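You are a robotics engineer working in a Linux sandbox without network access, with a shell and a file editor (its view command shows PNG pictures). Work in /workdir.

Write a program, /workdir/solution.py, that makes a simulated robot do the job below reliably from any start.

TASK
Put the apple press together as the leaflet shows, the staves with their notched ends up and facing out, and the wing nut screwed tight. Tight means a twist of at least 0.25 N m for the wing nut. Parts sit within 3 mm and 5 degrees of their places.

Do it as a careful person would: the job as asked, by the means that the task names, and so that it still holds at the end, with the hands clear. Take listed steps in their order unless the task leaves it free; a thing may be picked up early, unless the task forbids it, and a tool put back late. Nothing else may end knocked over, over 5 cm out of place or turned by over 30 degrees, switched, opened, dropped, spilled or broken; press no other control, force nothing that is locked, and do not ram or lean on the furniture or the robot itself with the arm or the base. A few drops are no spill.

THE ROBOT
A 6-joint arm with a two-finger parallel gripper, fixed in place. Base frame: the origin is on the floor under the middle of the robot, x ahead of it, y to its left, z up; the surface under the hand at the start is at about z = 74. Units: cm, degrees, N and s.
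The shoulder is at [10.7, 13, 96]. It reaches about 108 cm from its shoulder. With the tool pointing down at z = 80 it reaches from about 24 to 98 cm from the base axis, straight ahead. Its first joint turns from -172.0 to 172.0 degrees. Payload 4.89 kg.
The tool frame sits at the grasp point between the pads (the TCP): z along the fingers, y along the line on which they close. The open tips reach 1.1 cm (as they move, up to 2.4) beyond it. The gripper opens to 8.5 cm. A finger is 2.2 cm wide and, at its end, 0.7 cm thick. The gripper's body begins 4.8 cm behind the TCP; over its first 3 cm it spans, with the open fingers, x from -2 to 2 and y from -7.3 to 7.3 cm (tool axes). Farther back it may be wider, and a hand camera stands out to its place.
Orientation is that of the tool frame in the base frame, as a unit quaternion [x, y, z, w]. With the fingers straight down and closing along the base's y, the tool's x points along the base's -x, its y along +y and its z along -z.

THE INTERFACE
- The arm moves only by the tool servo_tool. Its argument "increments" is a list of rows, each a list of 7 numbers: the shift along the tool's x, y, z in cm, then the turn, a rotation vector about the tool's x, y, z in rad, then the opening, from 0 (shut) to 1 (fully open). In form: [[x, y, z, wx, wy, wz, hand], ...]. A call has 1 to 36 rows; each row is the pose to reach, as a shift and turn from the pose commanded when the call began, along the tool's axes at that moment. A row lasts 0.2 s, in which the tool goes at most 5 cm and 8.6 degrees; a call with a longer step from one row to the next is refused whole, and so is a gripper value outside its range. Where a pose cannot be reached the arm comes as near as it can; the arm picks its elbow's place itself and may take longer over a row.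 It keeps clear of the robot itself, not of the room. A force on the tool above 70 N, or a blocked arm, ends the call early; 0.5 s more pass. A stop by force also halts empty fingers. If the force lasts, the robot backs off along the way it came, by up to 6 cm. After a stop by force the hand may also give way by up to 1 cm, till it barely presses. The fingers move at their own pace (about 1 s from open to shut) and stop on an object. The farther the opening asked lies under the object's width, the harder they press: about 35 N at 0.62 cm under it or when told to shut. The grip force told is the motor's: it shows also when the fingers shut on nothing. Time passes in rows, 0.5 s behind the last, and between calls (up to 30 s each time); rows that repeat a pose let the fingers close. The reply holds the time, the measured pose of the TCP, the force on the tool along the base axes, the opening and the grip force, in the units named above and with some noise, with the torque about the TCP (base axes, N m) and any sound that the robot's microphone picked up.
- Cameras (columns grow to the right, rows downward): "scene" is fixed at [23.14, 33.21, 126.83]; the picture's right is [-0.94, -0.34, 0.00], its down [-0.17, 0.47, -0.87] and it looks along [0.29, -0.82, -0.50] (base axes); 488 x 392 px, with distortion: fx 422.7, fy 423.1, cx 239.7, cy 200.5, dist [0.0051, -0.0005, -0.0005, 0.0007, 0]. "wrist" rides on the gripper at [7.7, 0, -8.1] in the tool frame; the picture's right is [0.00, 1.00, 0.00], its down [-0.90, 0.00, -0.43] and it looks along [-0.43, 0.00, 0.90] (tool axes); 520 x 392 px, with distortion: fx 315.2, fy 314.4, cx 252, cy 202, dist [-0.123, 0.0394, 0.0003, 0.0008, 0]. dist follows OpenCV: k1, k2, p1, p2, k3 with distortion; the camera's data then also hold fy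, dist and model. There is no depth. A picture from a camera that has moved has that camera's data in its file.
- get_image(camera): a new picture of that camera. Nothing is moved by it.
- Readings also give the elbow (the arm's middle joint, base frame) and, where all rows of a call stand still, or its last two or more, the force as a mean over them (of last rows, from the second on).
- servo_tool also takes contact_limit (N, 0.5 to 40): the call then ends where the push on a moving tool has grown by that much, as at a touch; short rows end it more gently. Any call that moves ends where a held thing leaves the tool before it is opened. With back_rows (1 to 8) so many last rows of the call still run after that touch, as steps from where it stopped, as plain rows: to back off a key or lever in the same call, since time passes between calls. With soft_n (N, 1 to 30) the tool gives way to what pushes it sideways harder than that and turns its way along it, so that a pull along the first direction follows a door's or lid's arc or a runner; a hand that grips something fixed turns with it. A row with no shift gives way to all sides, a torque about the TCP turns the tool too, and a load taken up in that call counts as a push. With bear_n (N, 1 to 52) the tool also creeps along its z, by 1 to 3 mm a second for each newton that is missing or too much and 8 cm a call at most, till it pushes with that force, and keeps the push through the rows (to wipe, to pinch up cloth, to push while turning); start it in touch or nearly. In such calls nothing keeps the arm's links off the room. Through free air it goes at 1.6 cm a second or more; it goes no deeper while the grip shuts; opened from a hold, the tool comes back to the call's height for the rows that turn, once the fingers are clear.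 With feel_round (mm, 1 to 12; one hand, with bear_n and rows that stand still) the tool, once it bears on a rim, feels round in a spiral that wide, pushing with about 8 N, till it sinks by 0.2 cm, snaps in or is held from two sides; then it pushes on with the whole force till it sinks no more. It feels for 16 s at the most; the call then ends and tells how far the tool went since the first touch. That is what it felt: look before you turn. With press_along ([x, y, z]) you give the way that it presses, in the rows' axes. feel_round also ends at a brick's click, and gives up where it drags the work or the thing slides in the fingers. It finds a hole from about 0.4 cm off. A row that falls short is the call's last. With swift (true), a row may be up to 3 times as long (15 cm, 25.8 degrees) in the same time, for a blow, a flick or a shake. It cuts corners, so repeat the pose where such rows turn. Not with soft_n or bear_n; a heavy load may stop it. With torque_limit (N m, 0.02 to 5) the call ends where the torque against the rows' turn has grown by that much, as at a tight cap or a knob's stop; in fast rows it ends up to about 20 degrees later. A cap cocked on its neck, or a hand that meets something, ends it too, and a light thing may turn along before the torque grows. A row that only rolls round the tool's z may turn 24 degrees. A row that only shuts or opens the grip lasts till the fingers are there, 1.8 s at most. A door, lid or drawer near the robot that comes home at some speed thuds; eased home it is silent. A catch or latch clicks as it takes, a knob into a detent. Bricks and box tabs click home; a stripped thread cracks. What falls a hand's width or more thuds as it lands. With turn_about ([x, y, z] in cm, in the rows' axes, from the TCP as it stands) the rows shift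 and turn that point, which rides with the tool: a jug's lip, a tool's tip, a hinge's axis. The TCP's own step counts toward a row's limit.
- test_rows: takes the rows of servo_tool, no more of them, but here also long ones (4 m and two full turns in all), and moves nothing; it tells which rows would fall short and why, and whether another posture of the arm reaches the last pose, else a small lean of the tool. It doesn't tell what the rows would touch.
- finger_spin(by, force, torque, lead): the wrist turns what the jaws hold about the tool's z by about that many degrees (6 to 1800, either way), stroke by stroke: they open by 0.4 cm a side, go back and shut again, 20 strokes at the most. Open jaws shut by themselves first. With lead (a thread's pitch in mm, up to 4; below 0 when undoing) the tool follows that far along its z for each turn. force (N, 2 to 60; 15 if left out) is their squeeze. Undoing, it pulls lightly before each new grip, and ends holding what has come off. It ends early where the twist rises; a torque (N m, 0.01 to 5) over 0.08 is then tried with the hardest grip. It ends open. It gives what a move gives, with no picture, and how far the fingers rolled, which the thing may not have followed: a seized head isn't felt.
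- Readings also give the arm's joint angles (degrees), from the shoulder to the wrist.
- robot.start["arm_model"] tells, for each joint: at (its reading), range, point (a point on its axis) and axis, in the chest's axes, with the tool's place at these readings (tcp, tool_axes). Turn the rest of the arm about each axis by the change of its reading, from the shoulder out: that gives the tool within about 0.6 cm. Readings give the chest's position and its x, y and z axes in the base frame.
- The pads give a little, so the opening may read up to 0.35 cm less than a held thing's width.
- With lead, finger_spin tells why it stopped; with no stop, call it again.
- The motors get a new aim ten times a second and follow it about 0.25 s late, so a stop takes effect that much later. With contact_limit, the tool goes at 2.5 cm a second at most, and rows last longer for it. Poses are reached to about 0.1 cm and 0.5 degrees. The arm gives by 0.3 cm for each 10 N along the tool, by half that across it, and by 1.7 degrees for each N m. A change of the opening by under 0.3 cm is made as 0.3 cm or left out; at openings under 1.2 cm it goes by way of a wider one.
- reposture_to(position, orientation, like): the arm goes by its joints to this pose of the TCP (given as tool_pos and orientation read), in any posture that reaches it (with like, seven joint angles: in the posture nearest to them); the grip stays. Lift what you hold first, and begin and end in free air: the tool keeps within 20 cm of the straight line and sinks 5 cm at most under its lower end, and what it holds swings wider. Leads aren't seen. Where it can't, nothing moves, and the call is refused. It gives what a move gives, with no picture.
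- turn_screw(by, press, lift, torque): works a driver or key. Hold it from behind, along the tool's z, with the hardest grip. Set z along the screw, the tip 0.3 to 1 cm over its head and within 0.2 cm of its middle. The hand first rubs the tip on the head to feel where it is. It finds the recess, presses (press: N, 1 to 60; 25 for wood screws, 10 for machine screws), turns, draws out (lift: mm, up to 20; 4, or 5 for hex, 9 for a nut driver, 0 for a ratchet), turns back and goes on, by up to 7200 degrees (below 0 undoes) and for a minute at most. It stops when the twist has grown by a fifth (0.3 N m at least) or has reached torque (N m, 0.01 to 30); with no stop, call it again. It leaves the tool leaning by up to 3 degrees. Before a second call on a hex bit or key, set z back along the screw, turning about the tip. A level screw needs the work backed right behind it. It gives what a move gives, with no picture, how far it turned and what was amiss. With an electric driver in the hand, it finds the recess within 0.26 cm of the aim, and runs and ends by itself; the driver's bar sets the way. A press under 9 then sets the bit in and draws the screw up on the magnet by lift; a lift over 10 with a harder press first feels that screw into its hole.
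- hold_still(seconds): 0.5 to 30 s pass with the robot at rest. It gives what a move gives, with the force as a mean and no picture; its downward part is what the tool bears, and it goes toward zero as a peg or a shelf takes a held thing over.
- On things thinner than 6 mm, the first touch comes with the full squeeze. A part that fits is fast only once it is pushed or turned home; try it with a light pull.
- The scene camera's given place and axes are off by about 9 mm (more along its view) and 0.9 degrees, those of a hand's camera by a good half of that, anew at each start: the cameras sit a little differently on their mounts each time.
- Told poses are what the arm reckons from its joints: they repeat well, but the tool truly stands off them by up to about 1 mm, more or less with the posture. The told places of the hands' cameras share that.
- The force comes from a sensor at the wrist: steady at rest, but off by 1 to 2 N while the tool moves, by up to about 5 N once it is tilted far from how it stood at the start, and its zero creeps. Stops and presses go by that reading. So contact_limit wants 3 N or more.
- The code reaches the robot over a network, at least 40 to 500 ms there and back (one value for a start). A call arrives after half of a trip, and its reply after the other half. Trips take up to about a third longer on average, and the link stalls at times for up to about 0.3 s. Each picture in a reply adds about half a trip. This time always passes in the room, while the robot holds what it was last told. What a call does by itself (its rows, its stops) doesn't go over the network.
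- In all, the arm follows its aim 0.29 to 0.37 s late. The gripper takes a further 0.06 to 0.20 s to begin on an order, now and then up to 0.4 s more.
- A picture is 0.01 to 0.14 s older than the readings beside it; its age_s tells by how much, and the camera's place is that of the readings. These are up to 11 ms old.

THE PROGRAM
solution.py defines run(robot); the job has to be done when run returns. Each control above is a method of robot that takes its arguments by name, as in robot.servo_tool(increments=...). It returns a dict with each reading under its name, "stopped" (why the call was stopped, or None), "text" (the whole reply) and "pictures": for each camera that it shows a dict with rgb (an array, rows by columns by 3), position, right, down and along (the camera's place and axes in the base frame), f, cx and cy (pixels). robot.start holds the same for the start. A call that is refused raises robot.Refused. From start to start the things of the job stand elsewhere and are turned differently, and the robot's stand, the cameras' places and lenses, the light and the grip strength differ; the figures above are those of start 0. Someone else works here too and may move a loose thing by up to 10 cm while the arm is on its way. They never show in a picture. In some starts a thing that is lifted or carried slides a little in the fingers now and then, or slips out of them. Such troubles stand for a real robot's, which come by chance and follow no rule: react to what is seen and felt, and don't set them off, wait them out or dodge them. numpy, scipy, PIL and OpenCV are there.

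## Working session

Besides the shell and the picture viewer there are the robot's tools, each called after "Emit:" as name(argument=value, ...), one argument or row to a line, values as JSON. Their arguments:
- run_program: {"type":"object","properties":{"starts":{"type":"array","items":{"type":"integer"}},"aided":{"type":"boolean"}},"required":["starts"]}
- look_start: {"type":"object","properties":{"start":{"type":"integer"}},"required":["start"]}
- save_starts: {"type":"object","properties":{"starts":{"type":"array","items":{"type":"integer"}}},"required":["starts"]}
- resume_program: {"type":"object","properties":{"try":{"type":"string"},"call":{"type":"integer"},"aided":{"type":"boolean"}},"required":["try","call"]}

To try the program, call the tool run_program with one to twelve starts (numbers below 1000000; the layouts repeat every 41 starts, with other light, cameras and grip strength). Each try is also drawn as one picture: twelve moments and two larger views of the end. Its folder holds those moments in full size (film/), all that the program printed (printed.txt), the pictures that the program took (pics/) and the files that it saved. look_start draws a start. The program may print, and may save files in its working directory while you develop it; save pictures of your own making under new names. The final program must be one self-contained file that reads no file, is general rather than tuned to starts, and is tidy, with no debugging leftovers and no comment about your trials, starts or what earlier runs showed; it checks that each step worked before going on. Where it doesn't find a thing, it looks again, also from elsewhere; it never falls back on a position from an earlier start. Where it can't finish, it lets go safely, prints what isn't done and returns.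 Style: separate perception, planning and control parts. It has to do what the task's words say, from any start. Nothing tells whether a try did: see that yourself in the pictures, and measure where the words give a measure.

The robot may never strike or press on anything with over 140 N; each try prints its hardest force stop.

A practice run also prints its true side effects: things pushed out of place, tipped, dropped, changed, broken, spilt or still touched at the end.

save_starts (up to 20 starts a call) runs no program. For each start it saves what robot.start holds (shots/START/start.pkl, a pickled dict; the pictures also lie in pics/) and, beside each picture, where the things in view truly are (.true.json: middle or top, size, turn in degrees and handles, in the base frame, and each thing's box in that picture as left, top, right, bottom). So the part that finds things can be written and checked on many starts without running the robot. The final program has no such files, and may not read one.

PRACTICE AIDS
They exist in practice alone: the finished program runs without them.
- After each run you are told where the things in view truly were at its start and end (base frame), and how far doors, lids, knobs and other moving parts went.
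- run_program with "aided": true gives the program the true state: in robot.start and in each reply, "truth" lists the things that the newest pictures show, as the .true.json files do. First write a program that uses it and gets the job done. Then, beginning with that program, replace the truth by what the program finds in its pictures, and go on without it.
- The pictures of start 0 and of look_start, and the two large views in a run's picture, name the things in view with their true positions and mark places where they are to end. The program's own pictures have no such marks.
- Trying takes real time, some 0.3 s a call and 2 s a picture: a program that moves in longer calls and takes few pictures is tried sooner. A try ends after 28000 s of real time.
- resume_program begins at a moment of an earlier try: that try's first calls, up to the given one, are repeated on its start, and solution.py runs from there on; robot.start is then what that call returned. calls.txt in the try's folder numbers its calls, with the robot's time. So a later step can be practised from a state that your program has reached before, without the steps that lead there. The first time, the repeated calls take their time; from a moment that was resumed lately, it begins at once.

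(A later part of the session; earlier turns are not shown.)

View /workdir/v/sheet_wrist1.png

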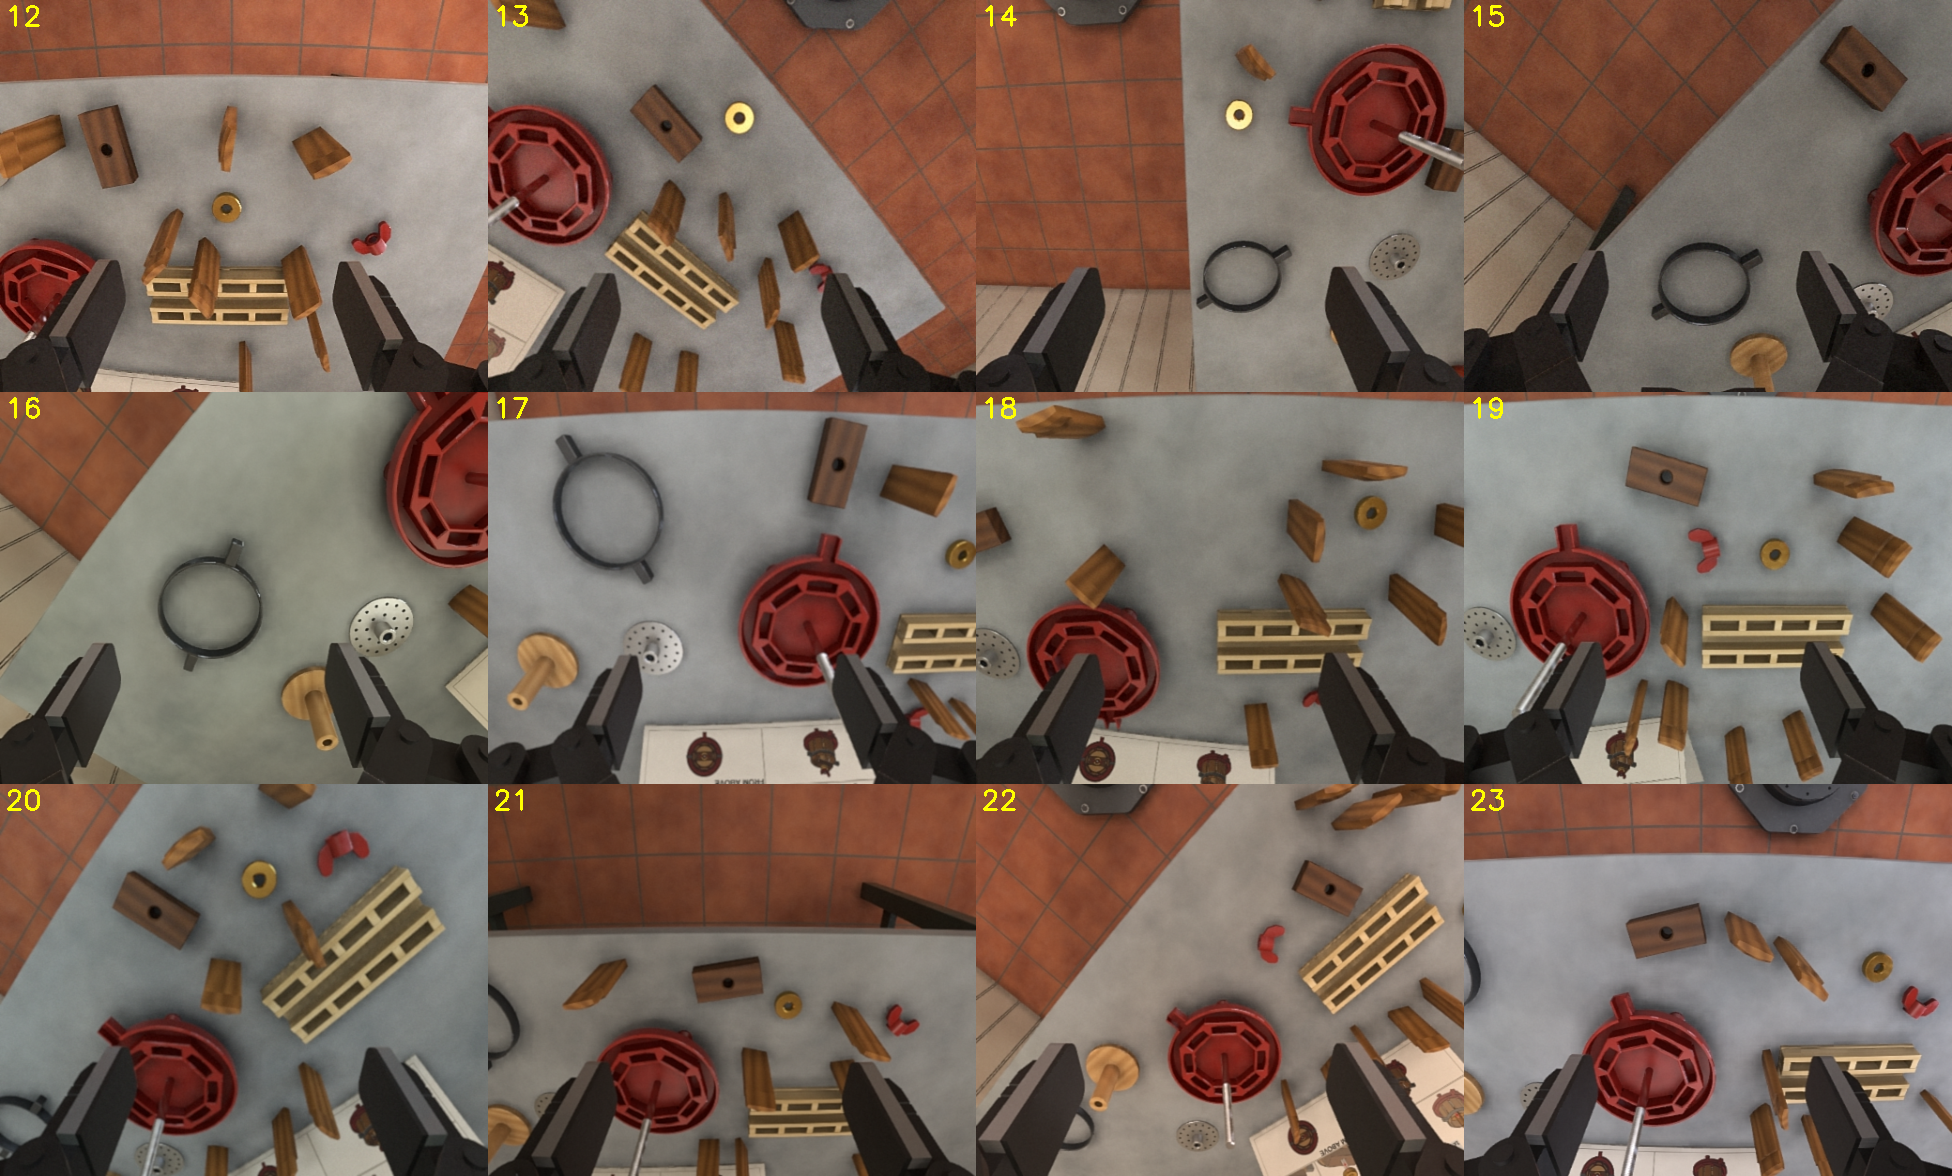

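```bash
cd /workdir; cat > dev/geo.py <<'E'
import pickle, numpy as np, cv2, json
def ray(p,u,v):
    K=np.array([[p['f'],0,p['cx']],[0,p['fy'],p['cy']],[0,0,1]])
    n=cv2.undistortPoints(np.array([[[u,v]]],float),K,np.array(p['dist'],float))[0,0]
    return np.array(p['right'])*n[0]+np.array(p['down'])*n[1]+np.array(p['along'])
def onz(p,u,v,z):
    r=ray(p,u,v); o=np.array(p['position']); return o+r*(z-o[2])/r[2]
if __name__=='__main__':
    for s in range(40):
        t=json.load(open(f'shots/{s}/pics/000_scene.true.json'))['things']
        d={}
        for o in t: d.setdefault(o['name'][:12],[]).append(round(np.hypot(o['centre'][0]-6,o['centre'][1])))
        print(s,{k:(v[0] if len(v)==1 else sorted(v)) for k,v in d.items()})
    d=pickle.load(open('shots/7/start.pkl','rb'))
    p=d['pictures']['scene']
    print(onz(p,1694-1464,600-392,74),onz(p,1812-1464,627-392,74))
    print([ (o['name'],o['centre'],o['yaw']) for o in json.load(open(f'shots/7/pics/000_scene.true.json'))['things']])
E
python3 dev/geo.py
```

```text
0 {'press base': 63, 'oak stave': [32, 43, 44, 50, 58, 68, 68, 80], 'steel strain': 73, 'iron hoop': 89, 'beech follow': 96, 'pressing blo': 38, 'brass collar': 47, 'wing nut': 43, 'stave holder': 55}
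1 {'press base': 78, 'oak stave': [40, 45, 54, 55, 69, 72, 76, 82], 'steel strain': 86, 'iron hoop': 80, 'beech follow': 96, 'pressing blo': 65, 'brass collar': 47, 'wing nut': 55}
2 {'press base': 76, 'oak stave': [40, 47, 48, 53, 59, 72, 83, 84], 'steel strain': 68, 'iron hoop': 92, 'beech follow': 100, 'pressing blo': 54, 'brass collar': 72, 'wing nut': 55, 'stave holder': 64}
3 {'press base': 58, 'oak stave': [25, 30, 40, 45, 57, 65, 67, 68], 'steel strain': 77, 'iron hoop': 78, 'beech follow': 93, 'pressing blo': 40, 'brass collar': 45, 'wing nut': 68, 'stave holder': 53}
4 {'press base': 69, 'oak stave': [48, 49, 49, 57, 74, 76, 86, 92], 'steel strain': 79, 'iron hoop': 90, 'beech follow': 102, 'pressing blo': 54, 'brass collar': 77, 'wing nut': 55, 'stave holder': 66}
5 {'press base': 71, 'oak stave': [53, 68, 81, 84, 85, 88, 89, 95], 'steel strain': 87, 'iron hoop': 71, 'beech follow': 102, 'pressing blo': 80, 'brass collar': 53, 'wing nut': 67}
6 {'press base': 60, 'oak stave': [35, 36, 43, 45, 46, 53, 61, 63], 'steel strain': 81, 'iron hoop': 78, 'beech follow': 94, 'pressing blo': 50, 'brass collar': 71, 'wing nut': 69}
7 {'press base': 63, 'oak stave': [39, 39, 42, 43, 46, 51, 63, 76], 'steel strain': 89, 'iron hoop': 78, 'beech follow': 105, 'pressing blo': 54, 'brass collar': 28, 'wing nut': 65, 'stave holder': 53}
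8 {'press base': 63, 'oak stave': [34, 39, 42, 46, 48, 48, 59, 71], 'steel strain': 82, 'iron hoop': 77, 'beech follow': 90, 'pressing blo': 49, 'brass collar': 32, 'wing nut': 44}
9 {'press base': 62, 'oak stave': [42, 44, 57, 74, 76, 77, 83, 86], 'steel strain': 81, 'iron hoop': 73, 'beech follow': 98, 'pressing blo': 55, 'brass collar': 59, 'wing nut': 74}
10 {'press base': 82, 'oak stave': [66, 70, 74, 80, 85, 93, 99, 101], 'steel strain': 81, 'iron hoop': 59, 'beech follow': 92, 'pressing blo': 63, 'brass collar': 72, 'wing nut': 84}
11 {'press base': 70, 'oak stave': [42, 54, 56, 56, 62, 79, 81, 90], 'steel strain': 88, 'iron hoop': 84, 'beech follow': 101, 'pressing blo': 50, 'brass collar': 55, 'wing nut': 74}
12 {'press base': 76, 'oak stave': [51, 53, 55, 63, 68, 71, 80, 88], 'steel strain': 59, 'iron hoop': 83, 'beech follow': 108, 'pressing blo': 53, 'brass collar': 61, 'wing nut': 72, 'stave holder': 75}
13 {'press base': 74, 'oak stave': [54, 58, 61, 62, 63, 73, 88, 89], 'steel strain': 89, 'iron hoop': 71, 'beech follow': 92, 'pressing blo': 56, 'brass collar': 48, 'wing nut': 60, 'stave holder': 72}
14 {'press base': 71, 'oak stave': [44, 45, 49, 51, 54, 58, 75, 76], 'steel strain': 94, 'iron hoop': 77, 'beech follow': 102, 'pressing blo': 88, 'brass collar': 57, 'wing nut': 60}
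15 {'press base': 59, 'oak stave': [22, 31, 32, 36, 44, 46, 52, 63], 'steel strain': 78, 'iron hoop': 78, 'beech follow': 90, 'pressing blo': 46, 'brass collar': 42, 'wing nut': 60}
16 {'press base': 61, 'oak stave': [58, 61, 67, 75, 77, 82, 82, 83], 'steel strain': 74, 'iron hoop': 61, 'beech follow': 80, 'pressing blo': 58, 'brass collar': 53, 'wing nut': 59}
17 {'press base': 61, 'oak stave': [41, 42, 48, 54, 66, 69, 73, 73], 'steel strain': 80, 'iron hoop': 68, 'beech follow': 93, 'pressing blo': 45, 'brass collar': 47, 'wing nut': 76}
18 {'press base': 73, 'oak stave': [38, 44, 44, 47, 52, 53, 58, 74], 'steel strain': 84, 'iron hoop': 81, 'beech follow': 100, 'pressing blo': 67, 'brass collar': 43, 'wing nut': 71, 'stave holder': 61}
19 {'press base': 58, 'oak stave': [34, 40, 52, 54, 67, 69, 72, 75], 'steel strain': 73, 'iron hoop': 65, 'beech follow': 91, 'pressing blo': 38, 'brass collar': 43, 'wing nut': 44, 'stave holder': 55}
20 {'press base': 62, 'oak stave': [37, 37, 38, 49, 51, 71, 77, 82], 'steel strain': 84, 'iron hoop': 79, 'beech follow': 94, 'pressing blo': 42, 'brass collar': 44, 'wing nut': 47, 'stave holder': 57}
21 {'press base': 72, 'oak stave': [55, 70, 72, 79, 90, 92, 96, 104], 'steel strain': 83, 'iron hoop': 67, 'beech follow': 90, 'pressing blo': 59, 'brass collar': 66, 'wing nut': 76}
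22 {'press base': 68, 'oak stave': [54, 60, 64, 84, 85, 86, 87, 88], 'steel strain': 87, 'iron hoop': 77, 'beech follow': 65, 'pressing blo': 62, 'brass collar': 86, 'wing nut': 60, 'stave holder': 74}
23 {'press base': 60, 'oak stave': [35, 37, 38, 52, 57, 61, 62, 62], 'steel strain': 81, 'iron hoop': 76, 'beech follow': 92, 'pressing blo': 45, 'brass collar': 34, 'wing nut': 38, 'stave holder': 51}
24 {'press base': 61, 'oak stave': [29, 37, 39, 42, 62, 65, 66, 69], 'steel strain': 85, 'iron hoop': 78, 'beech follow': 100, 'pressing blo': 44, 'brass collar': 44, 'wing nut': 29}
25 {'press base': 66, 'oak stave': [39, 43, 44, 45, 49, 49, 50, 52], 'steel strain': 86, 'iron hoop': 69, 'beech follow': 100, 'pressing blo': 73, 'brass collar': 44, 'wing nut': 51, 'stave holder': 61}
26 {'press base': 72, 'oak stave': [45, 51, 52, 56, 61, 72, 78, 83], 'steel strain': 87, 'iron hoop': 83, 'beech follow': 107, 'pressing blo': 57, 'brass collar': 50, 'wing nut': 44}
27 {'press base': 59, 'oak stave': [58, 62, 69, 74, 82, 83, 88, 89], 'steel strain': 84, 'iron hoop': 73, 'beech follow': 93, 'pressing blo': 51, 'brass collar': 60, 'wing nut': 61, 'stave holder': 71}
28 {'press base': 58, 'oak stave': [72, 76, 76, 77, 88, 92, 94, 96], 'steel strain': 77, 'iron hoop': 53, 'beech follow': 76, 'pressing blo': 75, 'brass collar': 62, 'wing nut': 82}
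29 {'press base': 56, 'oak stave': [51, 52, 57, 58, 61, 62, 78, 93], 'steel strain': 78, 'iron hoop': 63, 'beech follow': 80, 'pressing blo': 55, 'brass collar': 90, 'wing nut': 67}
30 {'press base': 63, 'oak stave': [44, 45, 49, 57, 59, 69, 71, 74], 'steel strain': 80, 'iron hoop': 90, 'beech follow': 91, 'pressing blo': 43, 'brass collar': 52, 'wing nut': 47, 'stave holder': 60}
31 {'press base': 55, 'oak stave': [31, 42, 44, 50, 64, 65, 71, 74], 'steel strain': 74, 'iron hoop': 75, 'beech follow': 100, 'pressing blo': 44, 'brass collar': 37, 'wing nut': 33, 'stave holder': 52}
32 {'press base': 59, 'oak stave': [25, 33, 35, 38, 39, 42, 59, 70], 'steel strain': 80, 'iron hoop': 86, 'beech follow': 69, 'pressing blo': 43, 'brass collar': 59, 'wing nut': 35, 'stave holder': 49}
33 {'press base': 58, 'oak stave': [57, 59, 65, 69, 74, 80, 85, 87], 'steel strain': 94, 'iron hoop': 85, 'beech follow': 81, 'pressing blo': 44, 'brass collar': 54, 'wing nut': 55, 'stave holder': 67}
34 {'press base': 62, 'oak stave': [40, 40, 43, 45, 57, 69, 73, 74], 'steel strain': 76, 'iron hoop': 72, 'beech follow': 99, 'pressing blo': 47, 'brass collar': 53, 'wing nut': 74}
35 {'press base': 62, 'oak stave': [43, 48, 49, 51, 71, 74, 75, 89], 'steel strain': 79, 'iron hoop': 68, 'beech follow': 100, 'pressing blo': 76, 'brass collar': 52, 'wing nut': 39, 'stave holder': 62}
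36 {'press base': 69, 'oak stave': [51, 52, 55, 57, 76, 81, 83, 84], 'steel strain': 84, 'iron hoop': 87, 'beech follow': 96, 'pressing blo': 56, 'brass collar': 50, 'wing nut': 72, 'stave holder': 67}
37 {'press base': 65, 'oak stave': [64, 71, 79, 84, 87, 89, 97, 99], 'steel strain': 87, 'iron hoop': 62, 'beech follow': 80, 'pressing blo': 55, 'brass collar': 51, 'wing nut': 67}
38 {'press base': 75, 'oak stave': [45, 52, 53, 58, 60, 61, 84, 87], 'steel strain': 83, 'iron hoop': 71, 'beech follow': 94, 'pressing blo': 53, 'brass collar': 50, 'wing nut': 51, 'stave holder': 67}
39 {'press base': 76, 'oak stave': [40, 44, 48, 54, 60, 60, 67, 73], 'steel strain': 83, 'iron hoop': 68, 'beech follow': 96, 'pressing blo': 53, 'brass collar': 50, 'wing nut': 71, 'stave holder': 62}
[ 72.25656916 -27.14589243  74.        ] [ 81.9883785  -66.76962877  74.        ]
[('press base', [53.4, -42.1, 84.0], -82.0), ('oak stave', [44.6, -1.9, 79.5], -5.0), ('oak stave', [45.5, -13.6, 79.5], -75.0), ('oak stave', [65.0, -21.3, 79.5], -98.0), ('oak stave', [57.2, -0.8, 79.5], 116.0), ('oak stave', [79.2, -22.1, 79.5], -166.0), ('oak stave', [42.5, -23.0, 79.5], 177.0), ('oak stave', [41.7, -15.9, 79.5], -80.0), ('oak stave', [37.3, -33.4, 79.5], 169.0), ('steel strainer', [60.3, -70.3, 75.2], 128.0), ('iron hoop', [42.2, -69.5, 74.9], -90.0), ('beech follower', [60.1, -90.0, 78.6], 99.0), ('pressing block', [36.2, -44.4, 75.2], 66.0), ('brass collar', [31.4, -12.9, 74.6], -59.0), ('wing nut', [70.5, 0.7, 75.2], 6.0), ('stave holder', [56.0, -18.0, 75.3], -90.0)]
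```

```bash
cd /workdir; cat > dev/lib0.py <<'E'
import numpy as np, cv2, pickle
from scipy.spatial.transform import Rotation as Rot
def unit(v):
    v=np.asarray(v,float); return v/np.linalg.norm(v)
CAM_P=np.array([7.7,0,-8.1]); CAM_R=np.array([[0,1,0],unit([-0.9035,0,-0.4285]),unit([-0.4285,0,0.9035])]).T
class Arm:
    def __init__(s,robot):
        s.r=robot; s.last=robot.start; s.hand=1.0; s.shots=[]
    @property
    def p(s): return np.array(s.last['tool_pos'],float)
    @property
    def R(s): return Rot.from_quat(s.last['orientation']).as_matrix()
    def go(s,p,R=None,hand=None,v=4.0,w=7.5,tail=0,**kw):
        R=s.R if R is None else R
        if hand is not None: s.hand=hand
        while True:
            p0,R0=s.p,s.R
            d=R0.T@(np.asarray(p,float)-p0); rv=Rot.from_matrix(R0.T@R).as_rotvec()
            n=int(max(1,np.ceil(np.linalg.norm(d)/v),np.ceil(np.degrees(np.linalg.norm(rv))/w)))
            m=min(n,36-tail)
            rows=[list(d*(i+1)/n)+list(rv*(i+1)/n)+[s.hand] for i in range(m)]
            rows+= [rows[-1]]*tail
            s.last=s.r.servo_tool(increments=rows,**kw)
            if m==n or s.last['stopped']: return s.last
    def snap(s,tag=''):
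        r=s.r.get_image(camera='wrist')
        s.shots.append((tag,{k:v for k,v in r.items()}))
        return r
    def save(s,name='shots.pkl'):
        pickle.dump(s.shots,open(name,'wb'))
def cam_pose(eye,at,uphint):
    a=unit(np.array(at,float)-eye); d=-np.array(uphint,float); d=unit(d-a*(d@a)); r=np.cross(d,a)
    R=np.array([r,d,a]).T@CAM_R.T
    return np.array(eye,float)-R@CAM_P,R
E
cat > solution.py <<'E'
import sys; sys.path.insert(0,'/workdir/dev')
E
cp dev/lib0.py solution.py; cat >> solution.py <<'E'
def run(robot):
    A=Arm(robot)
    r=A.go(A.p+[0,0,10]); print(r.keys()); print(r['text']); print(r['pictures'].keys())
    n=unit([-0.97,-0.24,0]); along=np.array([0.24,-0.97,0])
    up=n*-0.5+np.array([0,0,0.866]); nn=n*0.866+np.array([0,0,0.5])
    c=np.array([77.1,-47,74])+up*15
    for off,dist in [((0,0),34),((-12,6),21),((0,6),21),((12,6),21),((12,0),21),((0,0),21),((-12,0),21)]:
        at=c+along*off[0]+up*off[1]
        eye=at+unit(nn+np.array([0,0,0.45]))*dist
        p,R=cam_pose(eye,at,[0,0,-1])
        print(p.round(1))
        r=A.go(p,R,tail=1); print(r['text'])
        r=A.snap(); print(r.keys(), r['text'])
    A.save()
E
python3 - <<'E'
import sys; sys.path.insert(0,'/workdir/dev')
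from lib0 import *
n=unit([-0.97,-0.24,0]); along=np.array([0.24,-0.97,0])
up=n*-0.5+np.array([0,0,0.866]); nn=n*0.866+np.array([0,0,0.5])
c=np.array([77.1,-47,74])+up*15
for hint in ([0,0,1],[0,0,-1]):
  for off,dist in [((0,0),34),((-12,6),21),((0,0),21)]:
    at=c+along*off[0]+up*off[1]
    eye=at+unit(nn+np.array([0,0,0.45]))*dist
    p,R=cam_pose(eye,at,hint); print(eye.round(1),p.round(1),R[:,2].round(2),R[:,0].round(2))
E
```

```text
[ 62.1 -50.7 112.1] [ 66.6 -49.6 101.9] [ 0.9   0.22 -0.38] [0.37 0.09 0.93]
[ 70.7 -36.2 107.7] [ 75.1 -35.1  97.5] [ 0.9   0.22 -0.38] [0.37 0.09 0.93]
[ 70.6 -48.6 102.5] [ 75.1 -47.5  92.3] [ 0.9   0.22 -0.38] [0.37 0.09 0.93]
[ 62.1 -50.7 112.1] [ 71.6 -48.4 106.6] [ 0.28  0.07 -0.96] [-0.93 -0.23 -0.29]
[ 70.7 -36.2 107.7] [ 80.1 -33.9 102.2] [ 0.28  0.07 -0.96] [-0.93 -0.23 -0.29]
[ 70.6 -48.6 102.5] [ 80.1 -46.3  97. ] [ 0.28  0.07 -0.96] [-0.93 -0.23 -0.29]
```

Emit:
run_program(
  starts=[7],
  aided=true,
)

```text
start 7: the program ran to its end; ended at 15 s after 15 calls; force stops 0; side effects: none; picture: runs/004_start7/film.png
truly, at the start (base frame, cm): press base middle [53.4, -42.1, 84.0], turned -82.0 degrees; oak stave middle [44.6, -1.9, 79.5], turned -5.0 degrees; oak stave middle [45.5, -13.6, 79.5], turned -75.0 degrees; oak stave middle [65.0, -21.3, 79.5], turned -98.0 degrees; oak stave middle [57.2, -0.8, 79.5], turned 116.0 degrees; oak stave middle [79.2, -22.1, 79.5], turned -166.0 degrees; oak stave middle [42.5, -23.0, 79.5], turned 177.0 degrees; oak stave middle [41.7, -15.9, 79.5], turned -80.0 degrees; oak stave middle [37.3, -33.4, 79.5], turned 169.0 degrees; steel strainer middle [60.3, -70.3, 75.2], turned 128.0 degrees; iron hoop middle [42.2, -69.5, 74.9], turned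 -90.0 degrees; beech follower middle [60.1, -90.0, 78.6], turned 99.0 degrees; pressing block middle [36.2, -44.4, 75.2], turned 66.0 degrees; brass collar middle [31.4, -12.9, 74.6], turned -59.0 degrees; wing nut middle [70.5, 0.7, 75.2], turned 6.0 degrees; stave holder middle [56.0, -18.0, 75.3], turned -90.0 degrees
truly, at the end (base frame, cm): press base middle [53.4, -42.1, 84.0], turned -82.0 degrees; oak stave middle [44.6, -1.9, 79.5], turned -5.0 degrees; oak stave middle [45.5, -13.6, 79.5], turned -75.0 degrees; oak stave middle [65.0, -21.3, 79.5], turned -98.0 degrees; oak stave middle [57.2, -0.8, 79.5], turned 116.0 degrees; oak stave middle [79.2, -22.1, 79.5], turned -166.0 degrees; oak stave middle [42.5, -23.0, 79.5], turned 177.0 degrees; oak stave middle [41.7, -15.9, 79.5], turned -80.0 degrees; oak stave middle [37.3, -33.4, 79.5], turned 169.0 degrees; steel strainer middle [60.3, -70.3, 75.2], turned 128.0 degrees; iron hoop middle [42.2, -69.5, 74.9], turned -90.0 degrees; beech follower middle [60.1, -90.0, 78.6], turned 99.0 degrees; pressing block middle [36.2, -44.4, 75.2], turned 66.0 degrees; brass collar middle [31.4, -12.9, 74.6], turned -59.0 degrees; wing nut middle [70.5, 0.7, 75.2], turned 6.0 degrees; leaflet middle [85.1, -49.4, 87.3], turned -85.0 degrees
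-0.0, -0.01, 96.0]
chest axes: [[1.0, -0.0001, 0.0], [0.0001, 1.0, 0.0], [0.0, 0.0, 1.0]]
dict_keys(['stopped', 'text', 'taken', 'truth', 'pictures']) taken
[ 85.9 -57.2 102.2]
t: 9.7
tool_pos: [84.0, -49.88, 102.16]
orientation: [-0.121, 0.982, 0.014, 0.146]
contact_force: [0.6, -0.3, 0.2]
wrist_torque: [0.05, 0.09, 0.0]
opening: 8.53
grip_force: 0.0
joint angles: [-44.6, 69.6, 0.0, 1.2, 80.2, 75.9, -57.5]
elbow: [34.81, -27.5, 110.77]
out of reach, approached as far as the arm can: row 2 (row 2: joint 3 at its end (1 is at the shoulder); short by 3.6 cm and 0.0 degrees)
joints allow a turn about the tool's z of: [230.0, -110.0]
chest position: [0.01, -0.01, 96.0]
chest axes: [[1.0, 0.0, -0.0001], [0.0, 1.0, 0.0], [0.0001, 0.0, 1.0]]
dict_keys(['stopped', 'text', 'taken', 'truth', 'pictures']) taken
[ 83.  -57.9  97. ]
t: 10.9
tool_pos: [83.71, -50.8, 101.46]
orientation: [-0.12, 0.981, 0.016, 0.15]
contact_force: [0.4, -0.3, 0.2]
wrist_torque: [0.05, 0.08, 0.01]
opening: 8.53
grip_force: 0.0
joint angles: [-45.3, 70.2, 0.0, 1.1, 80.6, 75.3, -58.1]
elbow: [34.59, -27.91, 110.4]
out of reach, approached as far as the arm can: row 1 (row 1: joint 3 at its end (1 is at the shoulder); short by 2.0 cm and 0.0 degrees)
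joints allow a turn about the tool's z of: [230.0, -110.0]
chest position: [-0.0, -0.02, 96.0]
chest axes: [[1.0, 0.0, 0.0], [0.0, 1.0, 0.0001], [0.0, -0.0001, 1.0]]
dict_keys(['stopped', 'text', 'taken', 'truth', 'pictures']) taken
[ 80.1 -46.3  97. ]
t: 12.6
tool_pos: [80.1, -46.19, 97.04]
orientation: [-0.117, 0.982, 0.015, 0.145]
contact_force: [0.5, -0.6, 0.9]
wrist_torque: [0.09, 0.1, 0.03]
opening: 8.53
grip_force: 0.1
joint angles: [-44.7, 50.1, 0.0, 46.7, 106.0, 75.9, -57.1]
elbow: [29.72, -22.4, 123.29]
joints allow a turn about the tool's z of: [230.0, -110.0]
chest position: [-0.0, -0.01, 96.0]
chest axes: [[1.0, 0.0, 0.0], [0.0, 1.0, 0.0], [0.0, 0.0, 1.0]]
dict_keys(['stopped', 'text', 'taken', 'truth', 'pictures']) taken
[ 77.2 -34.6  97. ]
t: 14.4
tool_pos: [77.18, -34.71, 97.06]
orientation: [-0.12, 0.982, 0.021, 0.147]
contact_force: [0.4, -1.0, 1.0]
wrist_torque: [0.13, 0.11, 0.03]
opening: 8.53
grip_force: 0.0
joint angles: [-40.0, 36.8, 0.0, 70.5, 117.3, 76.1, -52.8]
elbow: [25.91, -15.79, 130.01]
joints allow a turn about the tool's z of: [220.0, -120.0]
chest position: [-0.0, -0.01, 96.0]
chest axes: [[1.0, 0.0001, 0.0], [-0.0001, 1.0, 0.0], [0.0, 0.0, 1.0]]
dict_keys(['stopped', 'text', 'taken', 'truth', 'pictures']) taken
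```

```bash
cd /workdir; ls runs/004_start7 runs/004_start7/pics; head -50 runs/004_start7/printed.txt; cat runs/004_start7/calls.txt; cat > dev/show.py <<'E'
import sys,pickle,cv2,numpy as np
def load(run):
    return pickle.load(open(f'{run}/shots.pkl','rb'))
def sheet(ims,cols,name):
    ims=list(ims)
    while len(ims)%cols: ims.append(np.zeros_like(ims[0]))
    cv2.imwrite(name,np.vstack([np.hstack(ims[i:i+cols]) for i in range(0,len(ims),cols)]))
E
python3 - <<'E'
import sys; sys.path.insert(0,'dev')
from show import *
S=load('runs/004_start7')
print(S[0][1]['truth'])
ims=[cv2.resize(r['pictures']['wrist']['rgb'][::-1,::-1,::-1],None,fx=2,fy=2,interpolation=cv2.INTER_CUBIC) for t,r in S]
sheet([ims[i] for i in (0,1,2,5)],2,'v/a.png')
E
```

```text
runs/004_start7:
calls.txt
film
film.png
pics
printed.txt
shots.pkl
solution.py

runs/004_start7/pics:
000_scene.json
000_scene.png
000_wrist.json
000_wrist.png
003_wrist.json
003_wrist.png
006_wrist.json
006_wrist.png
008_wrist.json
008_wrist.png
010_wrist.json
010_wrist.png
012_wrist.json
012_wrist.png
015_wrist.json
015_wrist.png
017_wrist.json
017_wrist.png
dict_keys(['stopped', 'text', 't', 'tool_pos', 'orientation', 'contact_force', 'wrist_torque', 'opening', 'grip_force', 'joint angles', 'elbow', "joints allow a turn about the tool's z of", 'chest position', 'chest axes', 'truth', 'pictures'])
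t: 1.3
tool_pos: [43.63, -39.94, 110.26]
orientation: [0.0, 1.0, 0.0, 0.0]
contact_force: [-0.2, 0.3, 0.0]
wrist_torque: [-0.02, -0.03, -0.01]
opening: 8.53
grip_force: 0.1
joint angles: [-60.8, 5.7, 0.0, 90.0, 95.6, 90.0, -60.8]
elbow: [8.69, -3.3, 138.29]
joints allow a turn about the tool's z of: [230.0, -110.0]
chest position: [-0.0, -0.01, 96.0]
chest axes: [[1.0, 0.0, 0.0], [0.0, 1.0, 0.0], [0.0, 0.0, 1.0]]
dict_keys([])
[ 71.6 -48.4 106.6]
t: 3.9
tool_pos: [71.58, -48.42, 106.58]
orientation: [-0.121, 0.982, 0.018, 0.145]
contact_force: [0.1, -0.5, 0.3]
wrist_torque: [0.08, 0.03, 0.01]
opening: 8.53
grip_force: 0.0
joint angles: [-50.4, 39.4, 0.0, 51.1, 97.9, 74.9, -63.5]
elbow: [23.7, -20.29, 128.79]
joints allow a turn about the tool's z of: [230.0, -110.0]
chest position: [-0.0, -0.01, 96.0]
chest axes: [[1.0, 0.0, 0.0], [0.0, 1.0, 0.0], [0.0, 0.0, 1.0]]
dict_keys(['stopped', 'text', 'taken', 'truth', 'pictures']) taken
[ 80.1 -33.9 102.2]
t: 6.2
tool_pos: [80.18, -33.87, 102.29]
orientation: [-0.12, 0.982, 0.02, 0.148]
contact_force: [0.3, -0.9, 0.8]
wrist_torque: [0.12, 0.08, 0.03]
opening: 8.53
grip_force: 0.0
joint angles: [-38.1, 38.4, 0.0, 60.0, 108.9, 76.5, -50.8]
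elbow: [27.19, -15.71, 129.28]
joints allow a turn about the tool's z of: [220.0, -120.0]
chest position: [-0.0, -0.01, 96.0]
chest axes: [[1.0, 0.0001, 0.0], [-0.0001, 1.0, 0.0], [0.0, 0.0, 1.0]]
dict_keys(['stopped', 'text', 'taken', 'truth', 'pictures']) taken
[ 83.  -45.5 102.2]
t: 8.2
tool_pos: [82.92, -45.58, 102.21]
orientation: [-0.116, 0.982, 0.017, 0.149]
contact_force: [0.3, 0.2, 0.5]
wrist_torque: [-0.02, 0.07, -0.03]
opening: 8.53
grip_force: 0.0
1 1.3 s servo_tool
2 3.9 s servo_tool
3 4.0 s get_image
4 6.2 s servo_tool
5 6.4 s get_image
6 8.2 s servo_tool
7 8.3 s get_image
8 9.7 s servo_tool
9 9.9 s get_image
10 10.9 s servo_tool
11 11.0 s get_image
12 12.6 s servo_tool
13 12.7 s get_image
14 14.4 s servo_tool
15 14.6 s get_image
[{'name': 'press base', 'centre': [53.4, -42.1, 84.0], 'size': [19.0, 21.3, 20.0], 'yaw': -82.0, 'tilt': 0, 'foot_top_z': [74.0, 93.9]}, {'name': 'oak stave', 'centre': [44.6, -1.9, 79.5], 'size': [3.8, 1.4, 11.0], 'yaw': -5.0, 'tilt': 0, 'foot_top_z': [74.0, 85.0]}, {'name': 'oak stave', 'centre': [45.5, -13.6, 79.5], 'size': [3.8, 1.4, 11.0], 'yaw': -75.0, 'tilt': 0, 'foot_top_z': [74.0, 85.0]}, {'name': 'oak stave', 'centre': [65.0, -21.3, 79.5], 'size': [3.8, 1.4, 11.0], 'yaw': -98.0, 'tilt': 0, 'foot_top_z': [74.0, 85.0]}, {'name': 'oak stave', 'centre': [57.2, -0.8, 79.5], 'size': [3.8, 1.4, 11.0], 'yaw': 116.0, 'tilt': 0, 'foot_top_z': [74.0, 85.0]}, {'name': 'oak stave', 'centre': [79.2, -22.1, 79.5], 'size': [3.8, 1.4, 11.0], 'yaw': -166.0, 'tilt': 0, 'foot_top_z': [74.0, 85.0]}, {'name': 'oak stave', 'centre': [42.5, -23.0, 79.5], 'size': [3.8, 1.4, 11.0], 'yaw': 177.0, 'tilt': 0, 'foot_top_z': [74.0, 85.0]}, {'name': 'oak stave', 'centre': [41.7, -15.9, 79.5], 'size': [3.8, 1.4, 11.0], 'yaw': -80.0, 'tilt': 0, 'foot_top_z':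 [74.0, 85.0]}, {'name': 'oak stave', 'centre': [37.3, -33.4, 79.5], 'size': [3.8, 1.4, 11.0], 'yaw': 169.0, 'tilt': 0, 'foot_top_z': [74.0, 85.0]}, {'name': 'steel strainer', 'centre': [60.3, -70.3, 75.2], 'size': [9.2, 9.2, 2.4], 'yaw': 128.0, 'tilt': 0, 'foot_top_z': [74.0, 76.4], 'handles': [[60.3, -70.3, 75.5]]}, {'name': 'iron hoop', 'centre': [42.2, -69.5, 74.9], 'size': [19.2, 13.6, 1.8], 'yaw': -90.0, 'tilt': 0, 'foot_top_z': [74.0, 75.8], 'handles': [[42.2, -61.2, 74.9], [42.3, -77.8, 74.9]]}, {'name': 'beech follower', 'centre': [60.1, -90.0, 78.6], 'size': [9.8, 9.8, 9.2], 'yaw': 99.0, 'tilt': 0, 'foot_top_z': [74.0, 83.2], 'handles': [[60.1, -90.0, 81.0]]}, {'name': 'pressing block', 'centre': [36.2, -44.4, 75.2], 'size': [8.8, 4.2, 2.4], 'yaw': 66.0, 'tilt': 0, 'foot_top_z': [74.0, 76.4]}, {'name': 'brass collar', 'centre': [31.4, -12.9, 74.6], 'size': [3.7, 3.7, 1.2], 'yaw': -59.0, 'tilt': 0, 'foot_top_z': [74.0, 75.2]}, {'name': 'wing nut', 'centre': [70.5, 0.7, 75.2], 'size': [5.6, 2.4, 3.4], 'yaw': 6.0, 'tilt': 90, 'foot_top_z': [74.0, 76.4]}, {'name': 'leaflet', 'centre': [85.1, -49.4, 87.3], 'size': [42.0, 19.3, 26.5], 'yaw': -85.0, 'tilt': 0, 'foot_top_z': [74.0, 100.5]}]
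```

View /workdir/v/a.png

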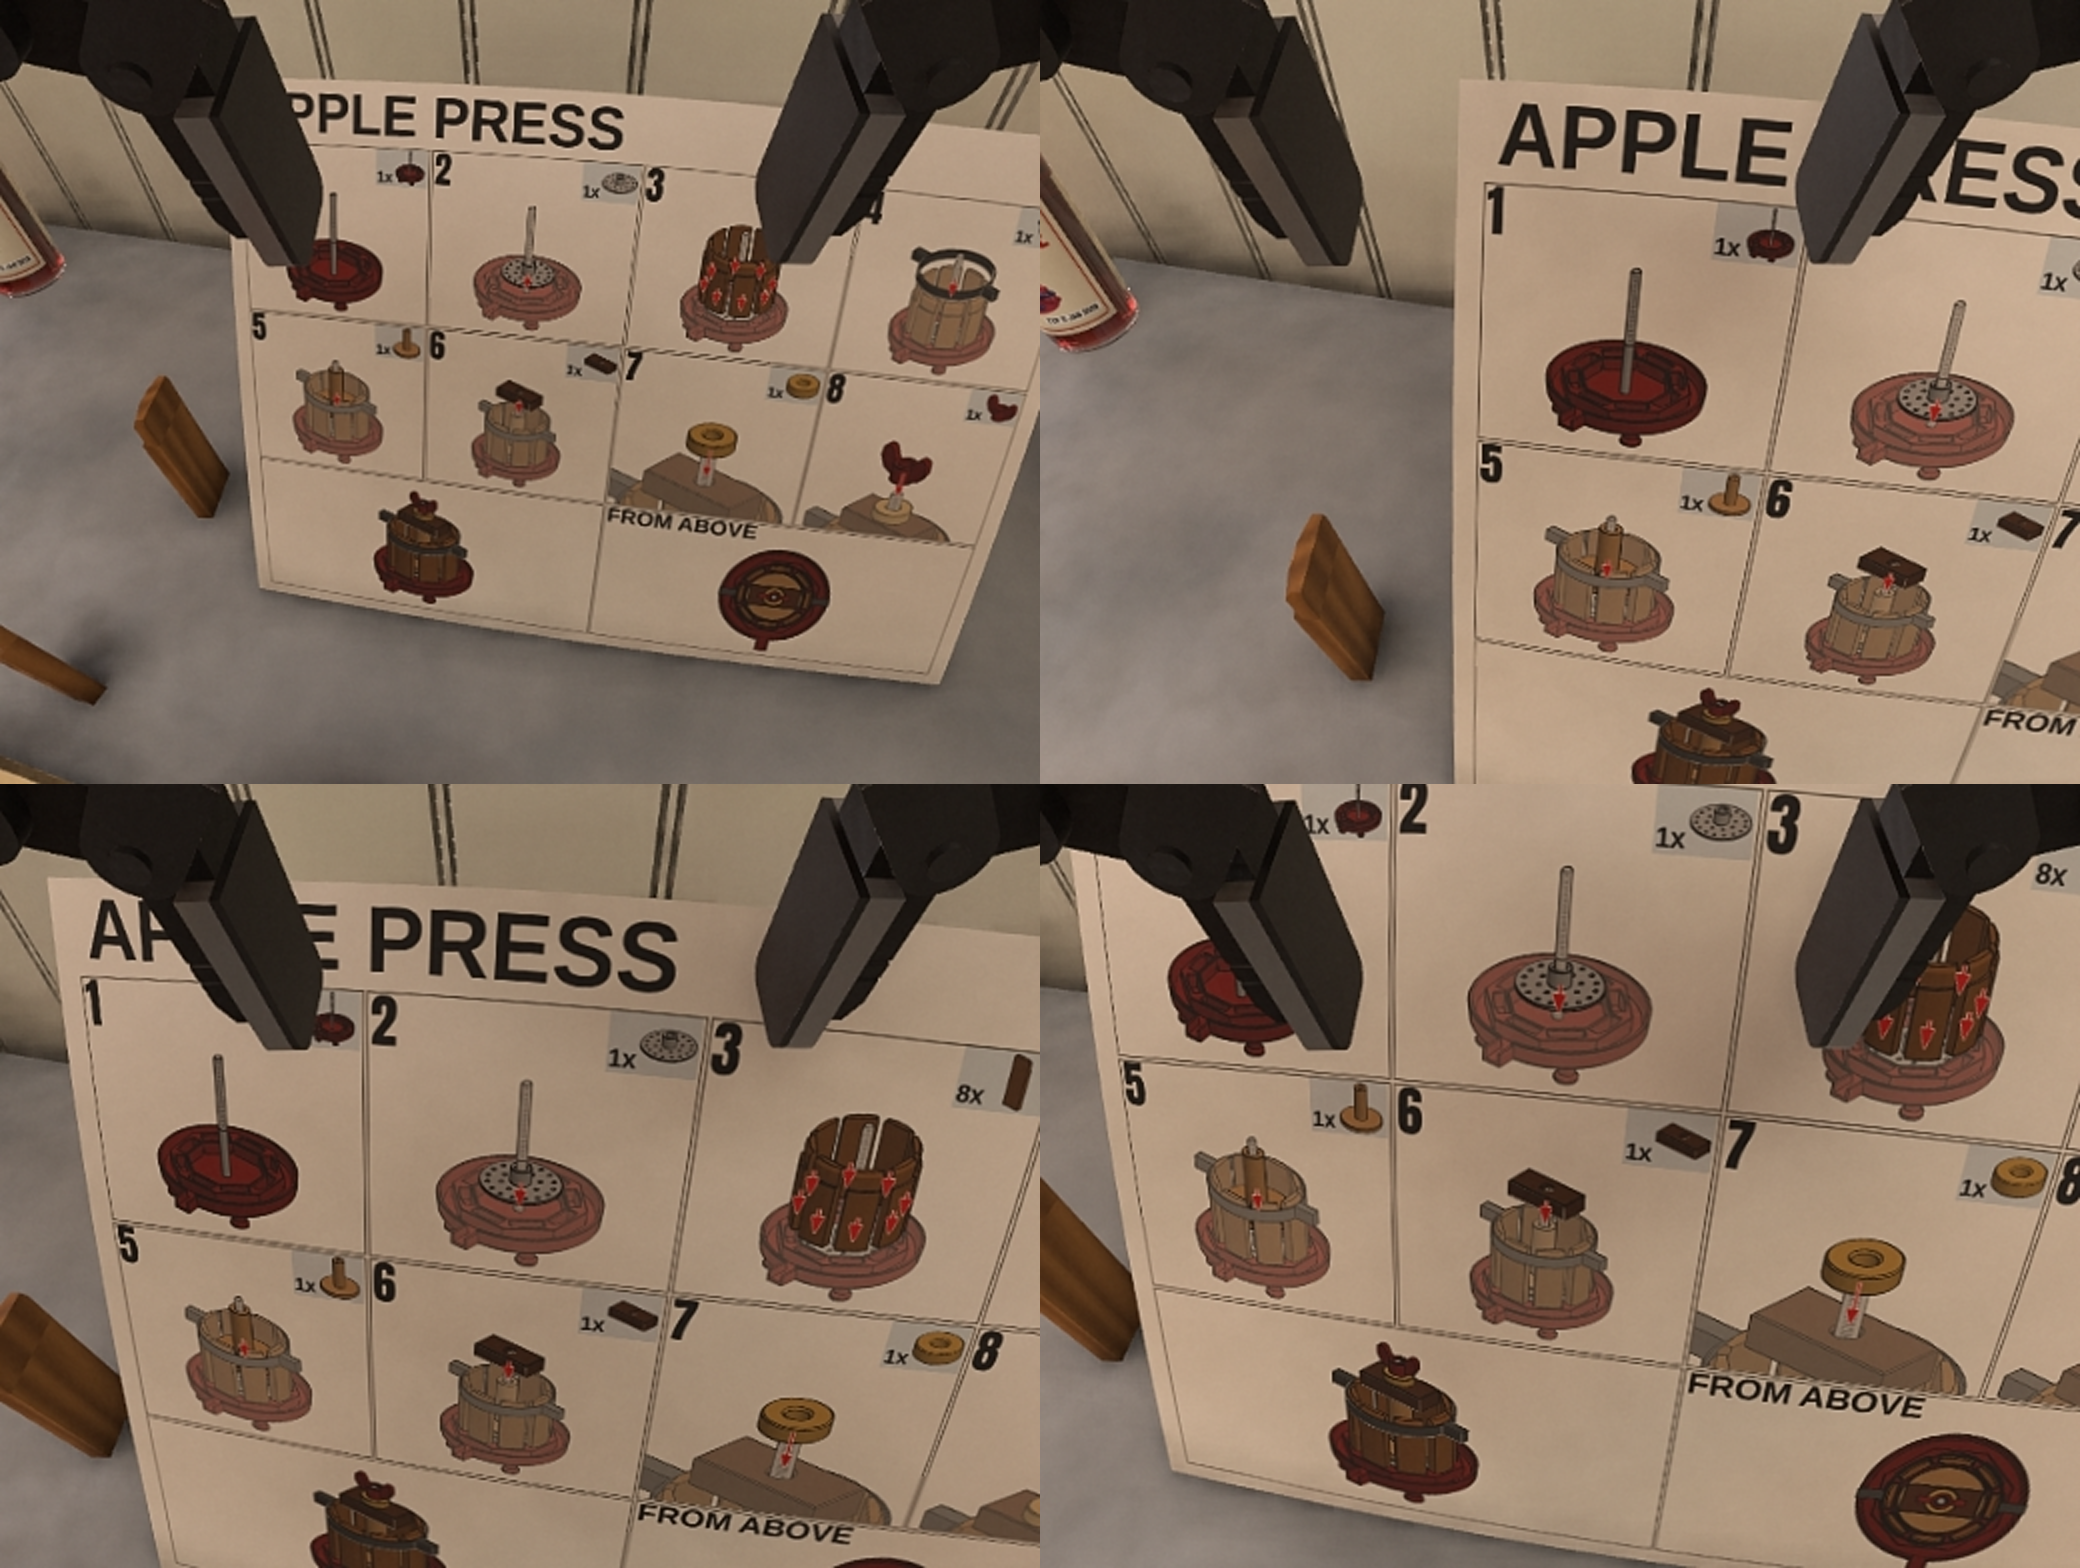

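```bash
cd /workdir; cat >> dev/lib0.py <<'E'
def rz(a):
    c,s=np.cos(a),np.sin(a); return np.array([[c,-s,0],[s,c,0],[0,0,1.]])
J1=np.array([6.,0,96]); A2,A3,D4,D5,D6=42.5,39.22,13.33,9.97,24.22
def fk(q):
    q1,q2,q3,q4,q5,q6=np.radians(q)
    rad=np.array([np.cos(q1),np.sin(q1),0]); lat=np.array([-np.sin(q1),np.cos(q1),0]); up=np.array([0,0,1.])
    el=J1+A2*(np.sin(q2)*rad+np.cos(q2)*up); w1=el+A3*(np.sin(q2+q3)*rad+np.cos(q2+q3)*up)
    f=q2+q3-q4; e5=np.cos(f)*rad-np.sin(f)*up; dn=-np.cos(f)*up-np.sin(f)*rad
    w=w1+D4*lat+D5*e5
    z=np.sin(q5)*dn+np.cos(q5)*lat
    x0=-e5; y0=np.cross(z,x0)
    x=np.cos(q6)*x0+np.sin(q6)*y0
    return w+D6*z,np.array([x,np.cross(z,x),z]).T
def ik(p,R):
    z=R[:,2]; w=p-D6*z-J1; r=np.hypot(w[0],w[1])
    if r<=D4: return None
    q1=np.arctan2(w[1],w[0])-np.arcsin(D4/r)
    rad=np.array([np.cos(q1),np.sin(q1),0]); lat=np.array([-np.sin(q1),np.cos(q1),0])
    e5=unit(np.cross(z,lat)); q5=np.arccos(z@lat); f=np.arctan2(-e5[2],e5@rad)
    w1=w-D5*e5; a,b=w1@rad,w1[2]
    c=(a*a+b*b-A2**2-A3**2)/(2*A2*A3)
    if abs(c)>1: return None
    q3=np.arccos(c); q2=np.arctan2(a,b)-np.arctan2(A3*np.sin(q3),A2+A3*c)
    y0=np.cross(z,-e5); q6=np.arctan2(R[:,0]@y0,-R[:,0]@e5)
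    return np.degrees([q1,q2,q3,q2+q3-f,q5,q6])
E
python3 - <<'E'
import sys; sys.path.insert(0,'dev')
from lib0 import *
for q,p,o in [([-44.7,50.1,46.7,106.0,75.9,-57.1],[80.1,-46.19,97.04],[-0.117,0.982,0.015,0.145]),([-50.4,39.4,51.1,97.9,74.9,-63.5],[71.58,-48.42,106.58],[-0.121,0.982,0.018,0.145])]:
    P,R=fk(q); print(P,p,Rot.from_matrix(R).as_quat(),o, ik(np.array(p),Rot.from_quat(o).as_matrix()))
for s in range(0,40,6):
    d=pickle.load(open(f'shots/{s}/start.pkl','rb')); m=d['arm_model']; q=np.delete(m['at'],2); P,R=fk(q); print((P-d['tool_pos']).round(2),m['range'])
import json
for n in ['003','012','015']:
    c=json.load(open(f'runs/004_start7/pics/{n}_wrist.json')); print(c)
E
```

```text
[ 80.04828489 -46.22234113  97.02369393] [80.1, -46.19, 97.04] [-0.11662325  0.98239347  0.01538942  0.14513871] [-0.117, 0.982, 0.015, 0.145] [-44.64910398  50.12943302  46.62807046 105.992063    75.93973316
 -57.09678577]
[ 71.54836027 -48.4237508  106.59402656] [71.58, -48.42, 106.58] [-0.12126924  0.98183983  0.01788591  0.14479092] [-0.121, 0.982, 0.018, 0.145] [-50.38687262  39.43231688  51.07241029  97.91412225  74.87881987
 -63.45100583]
[-0.03 -0.07 -0.02] [[-170.0, 170.0], [-95.0, 112.0], [0.0, 0.0], [2.0, 164.0], [-66.0, 273.0], [-170.0, 170.0], [-175.0, 175.0]]
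[-0.06  0.01 -0.02] [[-170.0, 170.0], [-95.0, 112.0], [0.0, 0.0], [2.0, 164.0], [-66.0, 273.0], [-170.0, 170.0], [-175.0, 175.0]]
[-0.03 -0.04 -0.04] [[-170.0, 170.0], [-95.0, 112.0], [0.0, 0.0], [2.0, 164.0], [-66.0, 273.0], [-170.0, 170.0], [-175.0, 175.0]]
[-0.05 -0.03 -0.05] [[-170.0, 170.0], [-95.0, 112.0], [0.0, 0.0], [2.0, 164.0], [-66.0, 273.0], [-170.0, 170.0], [-175.0, 175.0]]
[-0.01 -0.07 -0.04] [[-170.0, 170.0], [-95.0, 112.0], [0.0, 0.0], [2.0, 164.0], [-66.0, 273.0], [-170.0, 170.0], [-175.0, 175.0]]
[-0.02 -0.1  -0.05] [[-170.0, 170.0], [-95.0, 112.0], [0.0, 0.0], [2.0, 164.0], [-66.0, 273.0], [-170.0, 170.0], [-175.0, 175.0]]
[-0.08 -0.02 -0.  ] [[-170.0, 170.0], [-95.0, 112.0], [0.0, 0.0], [2.0, 164.0], [-66.0, 273.0], [-170.0, 170.0], [-175.0, 175.0]]
{'position': [62.08, -50.73, 112.04], 'right': [-0.2423, 0.9702, 0.0008], 'down': [0.718, 0.1788, 0.6727], 'along': [0.6525, 0.1636, -0.7399], 'f': 315.2, 'cx': 252.0, 'cy': 202.0, 'fy': 314.4, 'dist': [-0.123, 0.0394, 0.0003, 0.0008, 0], 'model': 'radial', 'age_s': 0.04}
{'position': [74.22, -53.11, 106.85], 'right': [-0.241, 0.9705, -0.0038], 'down': [0.7109, 0.1791, 0.6801], 'along': [0.6607, 0.1611, -0.7331], 'f': 315.2, 'cx': 252.0, 'cy': 202.0, 'fy': 314.4, 'dist': [-0.123, 0.0394, 0.0003, 0.0008, 0], 'model': 'radial', 'age_s': 0.045}
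{'position': [70.61, -48.46, 102.54], 'right': [-0.2347, 0.972, -0.0036], 'down': [0.7183, 0.176, 0.673], 'along': [0.6548, 0.1554, -0.7396], 'f': 315.2, 'cx': 252.0, 'cy': 202.0, 'fy': 314.4, 'dist': [-0.123, 0.0394, 0.0003, 0.0008, 0], 'model': 'radial', 'age_s': 0.046}
```

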